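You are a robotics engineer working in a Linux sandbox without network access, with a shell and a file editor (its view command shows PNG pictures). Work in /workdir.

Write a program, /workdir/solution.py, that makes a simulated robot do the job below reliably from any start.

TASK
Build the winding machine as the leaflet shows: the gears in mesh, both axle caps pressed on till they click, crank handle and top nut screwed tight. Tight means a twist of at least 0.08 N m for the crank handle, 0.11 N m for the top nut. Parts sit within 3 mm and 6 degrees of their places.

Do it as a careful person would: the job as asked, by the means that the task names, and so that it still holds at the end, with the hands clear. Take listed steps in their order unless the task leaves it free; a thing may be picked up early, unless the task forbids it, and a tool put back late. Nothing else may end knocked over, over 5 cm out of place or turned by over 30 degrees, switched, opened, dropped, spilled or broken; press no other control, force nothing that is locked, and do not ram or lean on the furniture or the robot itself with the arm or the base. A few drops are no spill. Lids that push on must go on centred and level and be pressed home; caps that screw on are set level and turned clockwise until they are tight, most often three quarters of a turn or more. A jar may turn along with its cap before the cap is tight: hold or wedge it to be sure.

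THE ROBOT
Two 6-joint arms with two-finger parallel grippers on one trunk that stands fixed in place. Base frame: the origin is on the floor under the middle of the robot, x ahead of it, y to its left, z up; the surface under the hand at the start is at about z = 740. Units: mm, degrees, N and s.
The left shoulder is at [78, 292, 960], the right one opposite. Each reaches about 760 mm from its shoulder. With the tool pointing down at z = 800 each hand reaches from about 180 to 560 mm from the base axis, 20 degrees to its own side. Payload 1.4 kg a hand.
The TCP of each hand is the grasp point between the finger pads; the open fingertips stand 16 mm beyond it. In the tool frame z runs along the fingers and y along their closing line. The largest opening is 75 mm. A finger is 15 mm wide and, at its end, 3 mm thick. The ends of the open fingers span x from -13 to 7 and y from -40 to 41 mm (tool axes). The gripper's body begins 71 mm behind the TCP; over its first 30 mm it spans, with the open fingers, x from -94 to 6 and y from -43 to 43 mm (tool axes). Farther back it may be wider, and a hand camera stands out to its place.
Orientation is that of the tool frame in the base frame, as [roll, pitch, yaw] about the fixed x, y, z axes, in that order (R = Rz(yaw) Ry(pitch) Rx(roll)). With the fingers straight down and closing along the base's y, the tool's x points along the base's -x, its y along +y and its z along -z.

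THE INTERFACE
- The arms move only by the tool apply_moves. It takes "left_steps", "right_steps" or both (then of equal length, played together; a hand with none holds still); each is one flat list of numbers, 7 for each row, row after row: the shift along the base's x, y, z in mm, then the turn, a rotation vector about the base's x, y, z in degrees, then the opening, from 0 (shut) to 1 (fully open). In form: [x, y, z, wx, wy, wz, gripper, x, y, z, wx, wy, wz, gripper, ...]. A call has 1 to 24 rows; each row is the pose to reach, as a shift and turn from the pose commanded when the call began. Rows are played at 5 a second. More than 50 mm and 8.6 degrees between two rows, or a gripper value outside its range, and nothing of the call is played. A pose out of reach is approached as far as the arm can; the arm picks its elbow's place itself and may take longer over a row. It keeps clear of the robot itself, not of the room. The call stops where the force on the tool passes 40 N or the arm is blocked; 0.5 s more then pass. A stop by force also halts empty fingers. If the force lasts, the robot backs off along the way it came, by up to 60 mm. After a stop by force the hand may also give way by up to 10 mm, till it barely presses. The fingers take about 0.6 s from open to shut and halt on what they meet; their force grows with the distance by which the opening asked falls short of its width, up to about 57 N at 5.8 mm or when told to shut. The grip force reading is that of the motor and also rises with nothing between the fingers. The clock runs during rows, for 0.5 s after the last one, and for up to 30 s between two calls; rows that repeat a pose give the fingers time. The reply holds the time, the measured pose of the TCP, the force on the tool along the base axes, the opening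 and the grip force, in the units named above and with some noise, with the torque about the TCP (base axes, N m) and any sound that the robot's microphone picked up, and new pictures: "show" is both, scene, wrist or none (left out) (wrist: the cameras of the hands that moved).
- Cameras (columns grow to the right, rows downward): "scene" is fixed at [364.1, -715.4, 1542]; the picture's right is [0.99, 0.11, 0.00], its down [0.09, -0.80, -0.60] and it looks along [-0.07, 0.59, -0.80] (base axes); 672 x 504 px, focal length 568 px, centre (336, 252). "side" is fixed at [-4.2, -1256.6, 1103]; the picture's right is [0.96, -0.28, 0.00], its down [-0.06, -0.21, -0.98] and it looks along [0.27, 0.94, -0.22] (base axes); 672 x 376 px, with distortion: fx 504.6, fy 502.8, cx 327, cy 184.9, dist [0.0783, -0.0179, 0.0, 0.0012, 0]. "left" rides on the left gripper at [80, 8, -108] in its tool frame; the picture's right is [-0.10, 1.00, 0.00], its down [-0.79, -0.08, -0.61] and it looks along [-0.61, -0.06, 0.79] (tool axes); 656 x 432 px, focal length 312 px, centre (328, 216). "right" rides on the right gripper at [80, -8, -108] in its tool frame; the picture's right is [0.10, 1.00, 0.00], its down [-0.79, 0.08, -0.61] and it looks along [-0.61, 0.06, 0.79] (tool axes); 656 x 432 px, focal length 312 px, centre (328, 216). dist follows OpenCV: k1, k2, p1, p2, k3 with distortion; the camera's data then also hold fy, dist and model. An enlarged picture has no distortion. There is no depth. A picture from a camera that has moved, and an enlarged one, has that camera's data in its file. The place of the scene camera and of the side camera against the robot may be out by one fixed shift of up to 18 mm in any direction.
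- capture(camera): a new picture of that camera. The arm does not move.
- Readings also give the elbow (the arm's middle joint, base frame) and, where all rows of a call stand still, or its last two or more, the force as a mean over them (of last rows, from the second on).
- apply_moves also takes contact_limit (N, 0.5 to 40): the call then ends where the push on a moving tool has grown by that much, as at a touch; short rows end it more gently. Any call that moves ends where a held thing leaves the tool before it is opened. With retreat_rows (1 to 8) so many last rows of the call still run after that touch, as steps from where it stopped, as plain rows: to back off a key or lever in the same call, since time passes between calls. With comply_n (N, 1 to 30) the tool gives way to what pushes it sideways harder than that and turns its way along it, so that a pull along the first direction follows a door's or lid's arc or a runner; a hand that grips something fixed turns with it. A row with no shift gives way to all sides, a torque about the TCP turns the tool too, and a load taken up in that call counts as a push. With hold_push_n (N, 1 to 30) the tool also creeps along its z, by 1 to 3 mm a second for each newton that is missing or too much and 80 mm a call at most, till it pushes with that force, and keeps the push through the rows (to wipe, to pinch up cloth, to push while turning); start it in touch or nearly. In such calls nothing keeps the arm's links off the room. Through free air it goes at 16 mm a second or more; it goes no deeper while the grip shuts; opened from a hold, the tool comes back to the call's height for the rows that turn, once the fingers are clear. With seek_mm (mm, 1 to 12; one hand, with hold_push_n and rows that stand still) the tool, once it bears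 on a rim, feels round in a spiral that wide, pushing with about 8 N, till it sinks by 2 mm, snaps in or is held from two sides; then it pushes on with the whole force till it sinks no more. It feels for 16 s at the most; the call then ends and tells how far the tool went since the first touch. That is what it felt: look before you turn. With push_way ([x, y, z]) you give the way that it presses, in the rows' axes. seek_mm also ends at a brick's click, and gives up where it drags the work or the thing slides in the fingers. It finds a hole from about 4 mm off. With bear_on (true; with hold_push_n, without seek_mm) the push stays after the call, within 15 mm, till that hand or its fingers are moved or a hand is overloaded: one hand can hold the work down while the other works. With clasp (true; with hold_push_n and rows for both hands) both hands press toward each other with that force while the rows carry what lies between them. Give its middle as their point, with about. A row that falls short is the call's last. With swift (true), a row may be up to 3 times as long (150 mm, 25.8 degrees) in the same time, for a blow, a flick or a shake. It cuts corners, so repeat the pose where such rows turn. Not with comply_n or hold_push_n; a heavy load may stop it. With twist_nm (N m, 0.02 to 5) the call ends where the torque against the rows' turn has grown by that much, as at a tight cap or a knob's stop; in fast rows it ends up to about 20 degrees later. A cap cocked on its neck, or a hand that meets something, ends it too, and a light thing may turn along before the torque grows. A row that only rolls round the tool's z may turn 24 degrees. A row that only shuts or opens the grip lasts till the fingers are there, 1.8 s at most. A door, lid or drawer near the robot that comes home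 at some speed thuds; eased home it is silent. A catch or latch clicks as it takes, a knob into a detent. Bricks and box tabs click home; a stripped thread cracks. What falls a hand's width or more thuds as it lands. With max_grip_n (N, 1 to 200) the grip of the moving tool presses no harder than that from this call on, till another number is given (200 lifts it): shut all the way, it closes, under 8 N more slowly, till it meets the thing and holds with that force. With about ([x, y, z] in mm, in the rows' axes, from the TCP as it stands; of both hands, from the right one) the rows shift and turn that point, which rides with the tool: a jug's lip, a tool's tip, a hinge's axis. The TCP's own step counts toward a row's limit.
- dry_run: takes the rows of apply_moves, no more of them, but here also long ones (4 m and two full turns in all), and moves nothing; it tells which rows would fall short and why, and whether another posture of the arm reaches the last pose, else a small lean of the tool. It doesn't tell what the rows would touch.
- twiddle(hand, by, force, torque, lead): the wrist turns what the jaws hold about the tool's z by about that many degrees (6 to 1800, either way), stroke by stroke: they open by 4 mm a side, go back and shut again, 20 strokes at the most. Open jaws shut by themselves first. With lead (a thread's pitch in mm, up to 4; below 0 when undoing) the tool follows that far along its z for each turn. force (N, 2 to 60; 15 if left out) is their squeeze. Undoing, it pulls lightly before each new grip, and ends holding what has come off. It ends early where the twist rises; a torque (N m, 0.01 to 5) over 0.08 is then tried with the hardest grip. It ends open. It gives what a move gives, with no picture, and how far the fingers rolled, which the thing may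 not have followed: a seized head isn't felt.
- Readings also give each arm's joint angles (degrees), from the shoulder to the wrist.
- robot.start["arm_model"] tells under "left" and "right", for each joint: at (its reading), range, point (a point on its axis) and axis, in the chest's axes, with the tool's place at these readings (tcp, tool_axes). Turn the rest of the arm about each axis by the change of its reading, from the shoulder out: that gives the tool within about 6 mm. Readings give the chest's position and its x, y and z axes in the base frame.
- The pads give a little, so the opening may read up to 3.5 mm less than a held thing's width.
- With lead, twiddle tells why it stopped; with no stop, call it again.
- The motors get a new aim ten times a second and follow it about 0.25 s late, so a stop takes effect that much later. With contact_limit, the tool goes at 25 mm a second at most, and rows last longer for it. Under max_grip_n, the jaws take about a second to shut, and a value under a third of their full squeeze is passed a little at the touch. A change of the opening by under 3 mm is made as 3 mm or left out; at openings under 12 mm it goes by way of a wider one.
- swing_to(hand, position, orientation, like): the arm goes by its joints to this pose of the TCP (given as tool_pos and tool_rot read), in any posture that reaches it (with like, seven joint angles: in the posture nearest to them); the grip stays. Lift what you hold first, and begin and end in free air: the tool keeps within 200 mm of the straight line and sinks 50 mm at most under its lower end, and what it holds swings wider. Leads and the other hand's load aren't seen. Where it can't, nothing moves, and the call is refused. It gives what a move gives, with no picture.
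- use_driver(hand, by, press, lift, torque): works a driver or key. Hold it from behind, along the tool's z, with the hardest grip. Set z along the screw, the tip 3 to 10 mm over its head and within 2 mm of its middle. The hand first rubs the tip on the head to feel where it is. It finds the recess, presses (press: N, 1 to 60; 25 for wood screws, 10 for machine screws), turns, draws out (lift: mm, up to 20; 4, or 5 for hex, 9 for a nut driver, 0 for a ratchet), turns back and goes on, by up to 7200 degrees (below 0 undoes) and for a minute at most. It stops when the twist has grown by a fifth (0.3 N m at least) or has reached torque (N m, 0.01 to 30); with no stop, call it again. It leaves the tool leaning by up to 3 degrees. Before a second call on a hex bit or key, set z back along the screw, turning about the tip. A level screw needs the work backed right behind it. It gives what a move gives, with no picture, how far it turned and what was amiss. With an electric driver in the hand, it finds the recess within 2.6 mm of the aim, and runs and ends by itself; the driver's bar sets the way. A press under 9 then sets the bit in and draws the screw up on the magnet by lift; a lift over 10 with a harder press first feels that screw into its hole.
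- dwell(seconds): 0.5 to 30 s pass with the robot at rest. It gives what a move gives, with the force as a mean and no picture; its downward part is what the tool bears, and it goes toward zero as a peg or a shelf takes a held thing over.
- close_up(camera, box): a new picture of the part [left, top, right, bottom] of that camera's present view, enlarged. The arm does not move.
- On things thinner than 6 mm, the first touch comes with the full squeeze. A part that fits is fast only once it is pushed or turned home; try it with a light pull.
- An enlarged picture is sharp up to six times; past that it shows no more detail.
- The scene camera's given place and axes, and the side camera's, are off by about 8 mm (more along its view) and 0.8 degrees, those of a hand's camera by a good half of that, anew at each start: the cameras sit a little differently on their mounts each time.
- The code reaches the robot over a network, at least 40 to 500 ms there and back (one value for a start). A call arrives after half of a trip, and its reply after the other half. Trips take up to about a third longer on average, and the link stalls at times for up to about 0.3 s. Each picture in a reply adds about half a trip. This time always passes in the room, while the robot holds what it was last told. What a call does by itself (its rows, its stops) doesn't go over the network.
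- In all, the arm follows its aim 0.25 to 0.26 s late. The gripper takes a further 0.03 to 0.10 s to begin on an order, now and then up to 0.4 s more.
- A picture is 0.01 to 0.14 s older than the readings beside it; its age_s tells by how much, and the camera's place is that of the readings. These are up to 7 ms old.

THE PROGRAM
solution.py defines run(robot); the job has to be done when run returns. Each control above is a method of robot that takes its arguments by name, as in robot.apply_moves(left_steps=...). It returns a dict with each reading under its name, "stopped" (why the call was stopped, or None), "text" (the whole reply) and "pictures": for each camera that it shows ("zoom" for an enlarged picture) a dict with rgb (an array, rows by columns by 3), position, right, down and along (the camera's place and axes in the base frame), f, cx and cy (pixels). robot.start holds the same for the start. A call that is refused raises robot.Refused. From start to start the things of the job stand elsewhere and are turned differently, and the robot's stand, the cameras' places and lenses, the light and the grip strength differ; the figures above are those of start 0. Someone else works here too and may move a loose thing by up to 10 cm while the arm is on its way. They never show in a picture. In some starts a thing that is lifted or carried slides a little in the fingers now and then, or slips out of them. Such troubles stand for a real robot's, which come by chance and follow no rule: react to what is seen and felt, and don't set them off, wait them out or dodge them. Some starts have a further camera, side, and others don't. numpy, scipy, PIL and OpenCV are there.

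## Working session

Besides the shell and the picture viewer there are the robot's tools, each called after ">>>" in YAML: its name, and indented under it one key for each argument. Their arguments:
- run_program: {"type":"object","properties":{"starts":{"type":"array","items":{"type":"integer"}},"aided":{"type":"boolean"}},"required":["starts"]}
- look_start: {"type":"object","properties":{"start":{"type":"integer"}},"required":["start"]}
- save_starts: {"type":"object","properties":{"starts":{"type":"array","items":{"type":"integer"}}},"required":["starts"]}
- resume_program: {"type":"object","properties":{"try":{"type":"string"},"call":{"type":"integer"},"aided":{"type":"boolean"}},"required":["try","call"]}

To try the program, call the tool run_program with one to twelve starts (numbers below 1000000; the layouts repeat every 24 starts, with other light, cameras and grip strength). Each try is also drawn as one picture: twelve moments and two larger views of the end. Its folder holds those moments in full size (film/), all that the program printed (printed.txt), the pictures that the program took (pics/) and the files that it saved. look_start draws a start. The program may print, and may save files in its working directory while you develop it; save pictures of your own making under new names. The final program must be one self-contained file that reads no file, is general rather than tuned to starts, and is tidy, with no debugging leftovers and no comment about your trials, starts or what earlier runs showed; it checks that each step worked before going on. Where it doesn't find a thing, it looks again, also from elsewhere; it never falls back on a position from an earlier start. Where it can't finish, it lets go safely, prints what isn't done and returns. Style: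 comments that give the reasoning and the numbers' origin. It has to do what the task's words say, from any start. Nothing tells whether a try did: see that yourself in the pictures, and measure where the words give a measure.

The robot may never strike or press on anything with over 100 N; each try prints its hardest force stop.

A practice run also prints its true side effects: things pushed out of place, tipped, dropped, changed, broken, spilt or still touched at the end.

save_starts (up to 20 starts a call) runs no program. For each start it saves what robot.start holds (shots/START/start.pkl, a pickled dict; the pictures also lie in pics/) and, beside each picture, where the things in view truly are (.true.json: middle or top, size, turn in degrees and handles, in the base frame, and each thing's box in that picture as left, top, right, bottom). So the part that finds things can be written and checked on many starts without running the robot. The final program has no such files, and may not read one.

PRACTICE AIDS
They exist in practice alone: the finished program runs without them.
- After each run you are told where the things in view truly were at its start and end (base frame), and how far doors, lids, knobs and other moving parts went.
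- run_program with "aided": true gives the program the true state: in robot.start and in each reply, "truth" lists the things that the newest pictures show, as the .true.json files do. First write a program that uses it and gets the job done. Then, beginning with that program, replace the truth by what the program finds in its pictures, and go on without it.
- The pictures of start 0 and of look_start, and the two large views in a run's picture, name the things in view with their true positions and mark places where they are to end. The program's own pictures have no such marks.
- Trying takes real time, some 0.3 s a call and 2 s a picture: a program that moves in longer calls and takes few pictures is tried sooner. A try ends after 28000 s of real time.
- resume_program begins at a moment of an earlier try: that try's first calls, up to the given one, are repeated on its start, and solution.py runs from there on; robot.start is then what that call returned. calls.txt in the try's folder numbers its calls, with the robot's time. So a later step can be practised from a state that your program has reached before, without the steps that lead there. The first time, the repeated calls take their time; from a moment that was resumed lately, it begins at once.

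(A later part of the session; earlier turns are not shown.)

>>> run_program:
  starts: [98,113,106,100,101,103,104,107,108,110,111,115]

```text
start 98: the program ran to its end; ended at 1841 s after 1065 calls; force stops 0; side effects: none; picture: runs/054_start98/film.png
truly, at the start (base frame, mm): machine base middle [497.0, -49.0, 816.0], turned -70.0 degrees; large gear middle [616.0, -447.0, 757.0], turned 8.0 degrees; idler gear middle [345.0, -453.0, 756.0], turned -36.0 degrees; spindle gear middle [496.0, -259.0, 780.0], turned -12.0 degrees; yarn plate middle [517.0, 214.0, 754.0], turned 28.0 degrees; winding core middle [321.0, 201.0, 774.0], turned 137.0 degrees; yarn guide middle [510.0, 368.0, 801.0], turned 9.0 degrees; axle cap middle [377.0, -366.0, 753.0], turned 149.0 degrees; axle cap middle [361.0, -261.0, 753.0], turned 67.0 degrees; crank handle middle [602.0, -317.0, 755.0], turned 171.0 degrees; top nut middle [600.0, 365.0, 752.0], turned -90.0 degrees; gear board middle [478.0, -345.0, 749.0], turned -93.0 degrees; machine parts board middle [460.0, 300.0, 751.0], turned -81.0 degrees
truly, at the end (base frame, mm): machine base middle [473.0, -57.0, 816.0], turned -81.0 degrees; large gear middle [485.0, -131.0, 775.0], turned 27.0 degrees; idler gear middle [473.0, -53.0, 775.0], turned -90.0 degrees; spindle gear middle [465.0, -11.0, 798.0], turned 11.0 degrees; yarn plate middle [465.0, -11.0, 812.0], turned 13.0 degrees; winding core middle [465.0, -11.0, 850.0], turned 103.0 degrees; yarn guide middle [454.0, 61.0, 801.0], turned -81.0 degrees; axle cap middle [485.0, -131.0, 794.0], turned 88.0 degrees; axle cap middle [472.0, -53.0, 794.0], turned 6.0 degrees; crank handle middle [519.0, -114.0, 796.0], turned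 -98.0 degrees; top nut middle [466.0, -12.0, 890.0], turned -140.0 degrees; gear board middle [478.0, -345.0, 749.0], turned -93.0 degrees; machine parts board middle [460.0, 300.0, 751.0], turned -81.0 degrees
truly, parts that move: light switch rocker turns from -7 (shut) to 7 (open) degrees: 7 at the start, 7 to 7 on the way, 7 at the end
At the crank handle: the base is not where it was.
The winding machine is built.

start 113: the program ran to its end; ended at 2386 s after 1209 calls; force stops 0; side effects: none; picture: runs/054_start113/film.png
truly, at the start (base frame, mm): machine base middle [324.0, -83.0, 816.0], turned -178.0 degrees; large gear middle [432.0, -276.0, 757.0], turned -172.0 degrees; idler gear middle [219.0, -287.0, 756.0], turned 175.0 degrees; spindle gear middle [468.0, -455.0, 780.0], turned -44.0 degrees; yarn plate middle [250.0, 192.0, 754.0], turned -81.0 degrees; winding core middle [417.0, 286.0, 776.0], turned -94.0 degrees; yarn guide middle [424.0, 341.0, 801.0], turned 5.0 degrees; axle cap middle [207.0, -421.0, 747.0], turned 43.0 degrees; axle cap middle [365.0, -364.0, 753.0], turned 32.0 degrees; crank handle middle [185.0, -388.0, 749.0], turned 36.0 degrees; top nut middle [471.0, 336.0, 754.0], turned -85.0 degrees; machine parts board middle [369.0, 276.0, 751.0], turned -85.0 degrees; gear board middle [369.0, -371.0, 749.0], turned -89.0 degrees; machine leaflet middle [649.0, -112.0, 873.0], turned -90.0 degrees
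truly, at the end (base frame, mm): machine base middle [325.0, -83.0, 816.0], turned -178.0 degrees; large gear middle [250.0, -86.0, 775.0], turned -143.0 degrees; idler gear middle [329.0, -83.0, 775.0], turned 157.0 degrees; spindle gear middle [371.0, -81.0, 798.0], turned 174.0 degrees; yarn plate middle [371.0, -81.0, 812.0], turned -4.0 degrees; winding core middle [371.0, -81.0, 850.0], turned -4.0 degrees; yarn guide middle [445.0, -78.0, 801.0], turned -178.0 degrees; axle cap middle [250.0, -86.0, 794.0], turned 102.0 degrees; axle cap middle [329.0, -83.0, 794.0], turned 144.0 degrees; crank handle middle [220.0, -109.0, 796.0], turned 2.0 degrees; top nut middle [371.0, -81.0, 890.0], turned 156.0 degrees; gear board middle [369.0, -371.0, 749.0], turned -89.0 degrees; machine parts board middle [369.0, 276.0, 751.0], turned -85.0 degrees
At the crank handle: the crank handle is not to be seen.
The winding machine is built.

start 106: the program ran to its end; ended at 2281 s after 1191 calls; force stops 0; side effects: none; picture: runs/054_start106/film.png
truly, at the start (base frame, mm): machine base middle [523.0, -115.0, 816.0], turned -178.0 degrees; large gear middle [577.0, -271.0, 757.0], turned 91.0 degrees; idler gear middle [423.0, -453.0, 756.0], turned -78.0 degrees; spindle gear middle [455.0, -293.0, 780.0], turned -153.0 degrees; yarn plate middle [717.0, 207.0, 754.0], turned -165.0 degrees; winding core middle [533.0, 343.0, 776.0], turned -126.0 degrees; yarn guide middle [644.0, 294.0, 801.0], turned -2.0 degrees; axle cap middle [432.0, -351.0, 753.0], turned 162.0 degrees; axle cap middle [496.0, -504.0, 750.0], turned 28.0 degrees; crank handle middle [678.0, -468.0, 755.0], turned -70.0 degrees; top nut middle [488.0, 120.0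, 752.0], turned -1.0 degrees; gear board middle [566.0, -385.0, 749.0], turned -90.0 degrees; machine parts board middle [582.0, 235.0, 751.0], turned -92.0 degrees
truly, at the end (base frame, mm): machine base middle [520.0, -113.0, 816.0], turned -178.0 degrees; large gear middle [445.0, -115.0, 775.0], turned 24.0 degrees; idler gear middle [524.0, -113.0, 775.0], turned 162.0 degrees; spindle gear middle [566.0, -111.0, 798.0], turned -14.0 degrees; yarn plate middle [566.0, -111.0, 812.0], turned -102.0 degrees; winding core middle [566.0, -111.0, 850.0], turned -102.0 degrees; yarn guide middle [640.0, -109.0, 801.0], turned 2.0 degrees; axle cap middle [524.0, -112.0, 794.0], turned 174.0 degrees; axle cap middle [445.0, -115.0, 794.0], turned 87.0 degrees; crank handle middle [480.0, -99.0, 796.0], turned -166.0 degrees; top nut middle [566.0, -111.0, 890.0], turned -46.0 degrees; gear board middle [566.0, -385.0, 749.0], turned -90.0 degrees; machine parts board middle [582.0, 235.0, 751.0], turned -92.0 degrees
truly, parts that move: light switch rocker turns from -7 (shut) to 7 (open) degrees: 7 at the start, 7 to 7 on the way, 7 at the end
At the spindle gear: the spindle gear is not where it was.
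The winding machine is built.

start 100: the program ran to its end; ended at 1737 s after 1051 calls; force stops 0; side effects: none; picture: runs/054_start100/film.png
truly, at the start (base frame, mm): machine base middle [430.0, -60.0, 816.0], turned 10.0 degrees; large gear middle [518.0, -289.0, 757.0], turned 89.0 degrees; idler gear middle [306.0, -352.0, 754.0], turned 164.0 degrees; spindle gear middle [630.0, -257.0, 777.0], turned -86.0 degrees; yarn plate middle [321.0, 386.0, 754.0], turned 76.0 degrees; winding core middle [535.0, 286.0, 776.0], turned -112.0 degrees; yarn guide middle [502.0, 378.0, 801.0], turned 9.0 degrees; axle cap middle [605.0, -387.0, 753.0], turned 118.0 degrees; axle cap middle [366.0, -413.0, 753.0], turned -14.0 degrees; crank handle middle [363.0, -300.0, 755.0], turned -109.0 degrees; top nut middle [314.0, 225.0, 751.0], turned 22.0 degrees; machine parts board middle [453.0, 309.0, 751.0], turned -81.0 degrees; gear board middle [466.0, -335.0, 749.0], turned -90.0 degrees; machine leaflet middle [727.0, 5.0, 873.0], turned -88.0 degrees
truly, at the end (base frame, mm): machine base middle [429.0, -59.0, 816.0], turned 11.0 degrees; large gear middle [503.0, -45.0, 775.0], turned -165.0 degrees; idler gear middle [425.0, -60.0, 775.0], turned 11.0 degrees; spindle gear middle [384.0, -68.0, 798.0], turned 120.0 degrees; yarn plate middle [384.0, -68.0, 812.0], turned 122.0 degrees; winding core middle [384.0, -68.0, 850.0], turned 122.0 degrees; yarn guide middle [311.0, -82.0, 801.0], turned 11.0 degrees; axle cap middle [503.0, -45.0, 794.0], turned -156.0 degrees; axle cap middle [426.0, -60.0, 794.0], turned 7.0 degrees; crank handle middle [466.0, -55.0, 796.0], turned -31.0 degrees; top nut middle [384.0, -68.0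, 890.0], turned 153.0 degrees; gear board middle [466.0, -335.0, 749.0], turned -90.0 degrees; machine parts board middle [453.0, 309.0, 751.0], turned -81.0 degrees
At the winding core: the left arm was stopped in row 6 (left hand): the held thing left the tool.
The winding machine is built.

start 101: the program ran to its end; ended at 1634 s after 1007 calls; force stops 0; side effects: none; picture: runs/054_start101/film.png
truly, at the start (base frame, mm): machine base middle [357.0, 108.0, 816.0], turned -7.0 degrees; large gear middle [444.0, -193.0, 757.0], turned 100.0 degrees; idler gear middle [221.0, -275.0, 755.0], turned 142.0 degrees; spindle gear middle [244.0, -121.0, 780.0], turned 23.0 degrees; yarn plate middle [224.0, 411.0, 752.0], turned -17.0 degrees; winding core middle [417.0, 358.0, 776.0], turned 25.0 degrees; yarn guide middle [441.0, 458.0, 801.0], turned 1.0 degrees; axle cap middle [292.0, -282.0, 753.0], turned -166.0 degrees; axle cap middle [405.0, -284.0, 753.0], turned -74.0 degrees; crank handle middle [258.0, -192.0, 755.0], turned 138.0 degrees; top nut middle [299.0, 291.0, 754.0], turned 114.0 degrees; machine parts board middle [382.0, 396.0, 751.0], turned -89.0 degrees; gear board middle [376.0, -207.0, 749.0], turned -94.0 degrees; machine leaflet middle [636.0, 70.0, 873.0], turned -90.0 degrees
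truly, at the end (base frame, mm): machine base middle [357.0, 109.0, 816.0], turned -5.0 degrees; large gear middle [431.0, 102.0, 775.0], turned -86.0 degrees; idler gear middle [353.0, 110.0, 775.0], turned 51.0 degrees; spindle gear middle [311.0, 114.0, 798.0], turned -1.0 degrees; yarn plate middle [311.0, 114.0, 812.0], turned 1.0 degrees; winding core middle [311.0, 114.0, 850.0], turned -89.0 degrees; yarn guide middle [237.0, 121.0, 801.0], turned 175.0 degrees; axle cap middle [432.0, 102.0, 794.0], turned 156.0 degrees; axle cap middle [354.0, 110.0, 794.0], turned -60.0 degrees; crank handle middle [434.0, 64.0, 796.0], turned -124.0 degrees; top nut middle [311.0, 114.0, 890.0], turned 138.0 degrees; machine parts board middle [382.0, 396.0, 751.0], turned -89.0 degrees; gear board middle [376.0, -207.0, 749.0], turned -94.0 degrees
At the yarn guide: the base is not where it was.
The winding machine is built.

start 103: the program ran to its end; ended at 1660 s after 968 calls; force stops 0; side effects: none; picture: runs/054_start103/film.png
truly, at the start (base frame, mm): machine base middle [436.0, -110.0, 816.0], turned -99.0 degrees; large gear middle [532.0, -392.0, 757.0], turned 73.0 degrees; idler gear middle [306.0, -503.0, 756.0], turned -33.0 degrees; spindle gear middle [335.0, -386.0, 780.0], turned -49.0 degrees; yarn plate middle [599.0, 233.0, 754.0], turned 72.0 degrees; winding core middle [303.0, 141.0, 773.0], turned -83.0 degrees; yarn guide middle [520.0, 236.0, 801.0], turned 0.0 degrees; axle cap middle [388.0, -456.0, 753.0], turned 167.0 degrees; axle cap middle [493.0, -553.0, 750.0], turned -26.0 degrees; crank handle middle [390.0, -293.0, 749.0], turned -115.0 degrees; top nut middle [453.0, 293.0, 752.0], turned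 31.0 degrees; machine parts board middle [460.0, 176.0, 751.0], turned -90.0 degrees; gear board middle [452.0, -434.0, 749.0], turned -91.0 degrees
truly, at the end (base frame, mm): machine base middle [435.0, -107.0, 816.0], turned -98.0 degrees; large gear middle [425.0, -181.0, 775.0], turned 110.0 degrees; idler gear middle [436.0, -104.0, 775.0], turned 140.0 degrees; spindle gear middle [442.0, -61.0, 798.0], turned 113.0 degrees; yarn plate middle [442.0, -61.0, 812.0], turned 115.0 degrees; winding core middle [442.0, -61.0, 850.0], turned 25.0 degrees; yarn guide middle [453.0, 12.0, 801.0], turned 81.0 degrees; axle cap middle [424.0, -181.0, 794.0], turned 172.0 degrees; axle cap middle [436.0, -104.0, 794.0], turned 138.0 degrees; crank handle middle [412.0, -145.0, 796.0], turned 56.0 degrees; top nut middle [442.0, -62.0, 890.0], turned -53.0 degrees; gear board middle [452.0, -434.0, 749.0], turned -91.0 degrees; machine parts board middle [460.0, 176.0, 751.0], turned -90.0 degrees
At the winding core: the winding core is not where it was.
The winding machine is built.

start 104: the program ran to its end; ended at 1640 s after 995 calls; force stops 0; side effects: none; picture: runs/054_start104/film.png
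truly, at the start (base frame, mm): machine base middle [395.0, -118.0, 816.0], turned -9.0 degrees; large gear middle [476.0, -304.0, 757.0], turned -35.0 degrees; idler gear middle [338.0, -274.0, 757.0], turned -14.0 degrees; spindle gear middle [467.0, -486.0, 778.0], turned -57.0 degrees; yarn plate middle [374.0, 187.0, 754.0], turned -106.0 degrees; winding core middle [573.0, 281.0, 770.0], turned 117.0 degrees; yarn guide middle [441.0, 285.0, 801.0], turned 10.0 degrees; axle cap middle [271.0, -336.0, 750.0], turned 118.0 degrees; axle cap middle [567.0, -427.0, 750.0], turned -132.0 degrees; crank handle middle [241.0, -409.0, 749.0], turned -180.0 degrees; top nut middle [260.0, 196.0, 754.0], turned 105.0 degrees; gear board middle [419.0, -362.0, 749.0], turned -89.0 degrees; machine parts board middle [392.0, 215.0, 751.0], turned -80.0 degrees; machine leaflet middle [678.0, -62.0, 873.0], turned -91.0 degrees
truly, at the end (base frame, mm): machine base middle [397.0, -120.0, 816.0], turned -10.0 degrees; large gear middle [471.0, -134.0, 775.0], turned -165.0 degrees; idler gear middle [394.0, -119.0, 775.0], turned -148.0 degrees; spindle gear middle [352.0, -112.0, 798.0], turned 102.0 degrees; yarn plate middle [352.0, -112.0, 812.0], turned -76.0 degrees; winding core middle [352.0, -112.0, 850.0], turned -166.0 degrees; yarn guide middle [279.0, -99.0, 801.0], turned -11.0 degrees; axle cap middle [394.0, -120.0, 794.0], turned 60.0 degrees; axle cap middle [471.0, -134.0, 794.0], turned -121.0 degrees; crank handle middle [434.0, -143.0, 796.0], turned 178.0 degrees; top nut middle [352.0, -112.0, 890.0], turned 94.0 degrees; gear board middle [419.0, -362.0, 749.0], turned -89.0 degrees; machine parts board middle [392.0, 215.0, 751.0], turned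 -80.0 degrees
truly, parts that move: light switch rocker turns from -7 (shut) to 7 (open) degrees: 7 at the start, 7 to 7 on the way, 7 at the end
The winding machine is built.

start 107: the program ran to its end; ended at 2047 s after 1067 calls; force stops 0; side effects: none; picture: runs/054_start107/film.png
truly, at the start (base frame, mm): machine base middle [377.0, -55.0, 816.0], turned -161.0 degrees; large gear middle [488.0, -333.0, 757.0], turned -89.0 degrees; idler gear middle [363.0, -347.0, 757.0], turned -139.0 degrees; spindle gear middle [339.0, -462.0, 780.0], turned -27.0 degrees; yarn plate middle [406.0, 157.0, 754.0], turned 130.0 degrees; winding core middle [297.0, 255.0, 776.0], turned 97.0 degrees; yarn guide middle [467.0, 279.0, 801.0], turned -19.0 degrees; axle cap middle [259.0, -359.0, 747.0], turned 17.0 degrees; axle cap middle [552.0, -422.0, 753.0], turned -130.0 degrees; crank handle middle [284.0, -322.0, 755.0], turned -95.0 degrees; top nut middle [386.0, 289.0, 754.0], turned 152.0 degrees; machine parts board middle [391.0, 242.0, 751.0], turned -109.0 degrees; gear board middle [424.0, -370.0, 749.0], turned -89.0 degrees; machine leaflet middle [699.0, -49.0, 873.0], turned -90.0 degrees
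truly, at the end (base frame, mm): machine base middle [374.0, -58.0, 816.0], turned -157.0 degrees; large gear middle [305.0, -87.0, 775.0], turned -172.0 degrees; idler gear middle [378.0, -57.0, 775.0], turned 68.0 degrees; spindle gear middle [416.0, -40.0, 798.0], turned 133.0 degrees; yarn plate middle [416.0, -40.0, 812.0], turned -135.0 degrees; winding core middle [416.0, -40.0, 850.0], turned 135.0 degrees; yarn guide middle [485.0, -11.0, 801.0], turned -156.0 degrees; axle cap middle [377.0, -57.0, 794.0], turned -150.0 degrees; axle cap middle [305.0, -88.0, 794.0], turned -87.0 degrees; crank handle middle [267.0, -92.0, 796.0], turned -98.0 degrees; top nut middle [416.0, -40.0, 890.0], turned 145.0 degrees; gear board middle [424.0, -370.0, 749.0], turned -89.0 degrees; machine parts board middle [391.0, 242.0, 751.0], turned -109.0 degrees
At the yarn guide: the left arm is far off its aim.
The winding machine is built.

start 108: the program ran to its end; ended at 2281 s after 1293 calls; force stops 0; side effects: none; picture: runs/054_start108/film.png
truly, at the start (base frame, mm): machine base middle [501.0, 66.0, 816.0], turned -160.0 degrees; large gear middle [601.0, -175.0, 757.0], turned -17.0 degrees; idler gear middle [465.0, -211.0, 757.0], turned 10.0 degrees; spindle gear middle [415.0, -363.0, 778.0], turned -28.0 degrees; yarn plate middle [557.0, 297.0, 754.0], turned -108.0 degrees; winding core middle [541.0, 474.0, 774.0], turned -15.0 degrees; yarn guide middle [578.0, 395.0, 801.0], turned -18.0 degrees; axle cap middle [398.0, -175.0, 753.0], turned -49.0 degrees; axle cap middle [360.0, -272.0, 747.0], turned 146.0 degrees; crank handle middle [690.0, -320.0, 749.0], turned 25.0 degrees; top nut middle [442.0, 273.0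, 754.0], turned -175.0 degrees; gear board middle [522.0, -236.0, 749.0], turned -88.0 degrees; machine parts board middle [503.0, 356.0, 751.0], turned -108.0 degrees
truly, at the end (base frame, mm): machine base middle [473.0, 61.0, 816.0], turned -161.0 degrees; large gear middle [403.0, 36.0, 775.0], turned 46.0 degrees; idler gear middle [477.0, 62.0, 775.0], turned 172.0 degrees; spindle gear middle [517.0, 77.0, 798.0], turned -165.0 degrees; yarn plate middle [517.0, 77.0, 812.0], turned 17.0 degrees; winding core middle [517.0, 77.0, 850.0], turned 17.0 degrees; yarn guide middle [586.0, 101.0, 801.0], turned -160.0 degrees; axle cap middle [476.0, 63.0, 794.0], turned -60.0 degrees; axle cap middle [403.0, 36.0, 794.0], turned 137.0 degrees; crank handle middle [429.0, 64.0, 796.0], turned -3.0 degrees; top nut middle [516.0, 77.0, 890.0], turned 164.0 degrees; machine parts board middle [503.0, 356.0, 751.0], turned -108.0 degrees; gear board middle [522.0, -236.0, 749.0], turned -88.0 degrees
At the winding core: the left arm is far off its aim.
At the winding core: the winding core binds on its axle.
The winding machine is built.

start 110: the program ran to its end; ended at 2110 s after 1041 calls; force stops 0; side effects: none; picture: runs/054_start110/film.png
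truly, at the start (base frame, mm): machine base middle [451.0, 16.0, 816.0], turned -30.0 degrees; large gear middle [616.0, -287.0, 757.0], turned -90.0 degrees; idler gear middle [323.0, -345.0, 755.0], turned 164.0 degrees; spindle gear middle [306.0, -175.0, 774.0], turned -62.0 degrees; yarn plate middle [583.0, 358.0, 753.0], turned 90.0 degrees; winding core middle [369.0, 331.0, 776.0], turned 89.0 degrees; yarn guide middle [493.0, 370.0, 801.0], turned -9.0 degrees; axle cap middle [393.0, -325.0, 753.0], turned 177.0 degrees; axle cap middle [395.0, -394.0, 753.0], turned -166.0 degrees; crank handle middle [625.0, -389.0, 750.0], turned 176.0 degrees; top nut middle [388.0, 422.0, 754.0], turned -84.0 degrees; machine parts board middle [424.0, 320.0, 751.0], turned -99.0 degrees; gear board middle [477.0, -287.0, 749.0], turned -90.0 degrees; machine leaflet middle [737.0, 23.0, 873.0], turned -92.0 degrees
truly, at the end (base frame, mm): machine base middle [443.0, 21.0, 816.0], turned -30.0 degrees; large gear middle [508.0, -16.0, 775.0], turned 175.0 degrees; idler gear middle [440.0, 23.0, 775.0], turned -33.0 degrees; spindle gear middle [403.0, 44.0, 798.0], turned 143.0 degrees; yarn plate middle [403.0, 44.0, 812.0], turned -125.0 degrees; winding core middle [403.0, 44.0, 850.0], turned -125.0 degrees; yarn guide middle [340.0, 81.0, 801.0], turned 150.0 degrees; axle cap middle [440.0, 23.0, 794.0], turned 177.0 degrees; axle cap middle [508.0, -16.0, 794.0], turned -117.0 degrees; crank handle middle [470.0, -13.0, 796.0], turned 71.0 degrees; top nut middle [403.0, 44.0, 890.0], turned -65.0 degrees; machine parts board middle [424.0, 320.0, 751.0], turned -99.0 degrees; gear board middle [476.0, -287.0, 749.0], turned -90.0 degrees
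truly, parts that move: light switch rocker turns from -7 (shut) to 7 (open) degrees: 7 at the start, 7 to 7 on the way, 7 at the end
At the yarn plate: the left arm was stopped in row 6 (left hand): the held thing left the tool.
The winding machine is built.

start 111: the program ran to its end; ended at 1789 s after 1083 calls; force stops 0; side effects: none; picture: runs/054_start111/film.png
truly, at the start (base frame, mm): machine base middle [483.0, -14.0, 816.0], turned -1.0 degrees; large gear middle [577.0, -290.0, 757.0], turned -2.0 degrees; idler gear middle [396.0, -270.0, 757.0], turned 31.0 degrees; spindle gear middle [515.0, -404.0, 780.0], turned -83.0 degrees; yarn plate middle [462.0, 174.0, 754.0], turned -36.0 degrees; winding core middle [672.0, 241.0, 774.0], turned -14.0 degrees; yarn guide middle [583.0, 271.0, 801.0], turned -7.0 degrees; axle cap middle [436.0, -492.0, 747.0], turned 11.0 degrees; axle cap middle [590.0, -505.0, 747.0], turned -32.0 degrees; crank handle middle [467.0, -521.0, 749.0], turned 53.0 degrees; top nut middle [538.0, 336.0, 752.0], turned -129.0 degrees; gear board middle [530.0, -373.0, 749.0], turned -91.0 degrees; machine parts board middle [516.0, 219.0, 751.0], turned -97.0 degrees
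truly, at the end (base frame, mm): machine base middle [480.0, -12.0, 816.0], turned -2.0 degrees; large gear middle [555.0, -15.0, 775.0], turned 151.0 degrees; idler gear middle [477.0, -12.0, 775.0], turned -90.0 degrees; spindle gear middle [434.0, -10.0, 798.0], turned 14.0 degrees; yarn plate middle [434.0, -10.0, 812.0], turned 16.0 degrees; winding core middle [434.0, -10.0, 850.0], turned 16.0 degrees; yarn guide middle [360.0, -7.0, 801.0], turned -1.0 degrees; axle cap middle [555.0, -15.0, 794.0], turned 132.0 degrees; axle cap middle [477.0, -12.0, 794.0], turned 166.0 degrees; crank handle middle [522.0, 4.0, 796.0], turned 67.0 degrees; top nut middle [434.0, -10.0, 890.0], turned 130.0 degrees; gear board middle [530.0, -373.0, 749.0], turned -91.0 degrees; machine parts board middle [516.0, 219.0, 751.0], turned -97.0 degrees
The winding machine is built.

start 115: the program ran to its end; ended at 1748 s after 1050 calls; force stops 0; side effects: none; picture: runs/054_start115/film.png
truly, at the start (base frame, mm): machine base middle [405.0, -27.0, 816.0], turned -178.0 degrees; large gear middle [456.0, -330.0, 757.0], turned 124.0 degrees; idler gear middle [301.0, -288.0, 757.0], turned -94.0 degrees; spindle gear middle [295.0, -357.0, 780.0], turned 7.0 degrees; yarn plate middle [391.0, 116.0, 754.0], turned -92.0 degrees; winding core middle [256.0, 117.0, 775.0], turned -2.0 degrees; yarn guide middle [456.0, 258.0, 801.0], turned 4.0 degrees; axle cap middle [574.0, -372.0, 747.0], turned -114.0 degrees; axle cap middle [333.0, -475.0, 753.0], turned 70.0 degrees; crank handle middle [224.0, -461.0, 749.0], turned -140.0 degrees; top nut middle [263.0, 235.0, 754.0], turned 22.0 degrees; machine parts board middle [400.0, 194.0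, 751.0], turned -86.0 degrees; gear board middle [408.0, -384.0, 749.0], turned -88.0 degrees; machine leaflet middle [683.0, -110.0, 873.0], turned -89.0 degrees
truly, at the end (base frame, mm): machine base middle [398.0, -19.0, 816.0], turned 176.0 degrees; large gear middle [323.0, -14.0, 775.0], turned -13.0 degrees; idler gear middle [401.0, -20.0, 775.0], turned -63.0 degrees; spindle gear middle [444.0, -22.0, 798.0], turned 125.0 degrees; yarn plate middle [444.0, -22.0, 812.0], turned -143.0 degrees; winding core middle [444.0, -22.0, 850.0], turned -143.0 degrees; yarn guide middle [517.0, -26.0, 801.0], turned -3.0 degrees; axle cap middle [401.0, -19.0, 794.0], turned -107.0 degrees; axle cap middle [323.0, -14.0, 794.0], turned 70.0 degrees; crank handle middle [360.0, -23.0, 796.0], turned 102.0 degrees; top nut middle [443.0, -22.0, 890.0], turned -3.0 degrees; gear board middle [408.0, -384.0, 749.0], turned -88.0 degrees; machine parts board middle [400.0, 194.0, 751.0], turned -86.0 degrees
The winding machine is built.
```

```bash
cd /workdir; ls runs/054_start98; cat summ.py | head -40; tail -5 runs/054_start98/printed.txt; head -c 600 runs/054_start98/calls.txt
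```

```text
calls.txt
film
film.png
pics
printed.txt
solution.py
import json,glob,sys
for s in range(24):
    T={}
    for cam in ['scene','right','left','side']:
        try: d=json.load(open(f'shots/{s}/pics/000_{cam}.true.json'))
        except: continue
        for t in d['things']:
            T[(t['name'],tuple(t['centre']))]=t
    if not T: continue
    print('---',s, len(glob.glob(f'shots/{s}/pics/*.png')))
    print('; '.join(f"{t['name'].replace('machine ','')} {[int(x) for x in t['centre']]} y{t['yaw']:.0f}"+(f" T{t['tilt']}" if t['tilt'] else '') for k,t in sorted(T.items())))
At the crank handle: the base is not where it was.
The winding machine is built.
1 0.8 s swing_to
2 1.7 s apply_moves
3 1.9 s close_up
4 3.0 s swing_to
5 3.8 s apply_moves
6 4.0 s close_up
7 7.4 s apply_moves
8 11.2 s apply_moves
9 11.3 s close_up
10 11.8 s close_up
11 16.2 s apply_moves
12 16.4 s close_up
13 18.9 s apply_moves
14 19.1 s close_up
15 23.1 s apply_moves
16 23.2 s close_up
17 25.9 s apply_moves
18 26.1 s close_up
19 29.7 s apply_moves
20 30.0 s close_up
21 30.5 s close_up
22 33.7 s apply_moves
23 38.0 s apply_moves
24 38.2 s close_up
25 41.3 s apply_moves
26 41.5 s close_up
27 44.6 s apply_moves
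28 44.8 s close_up
29 47.5 s apply_moves
30 47.7 s close_up
31 5
```

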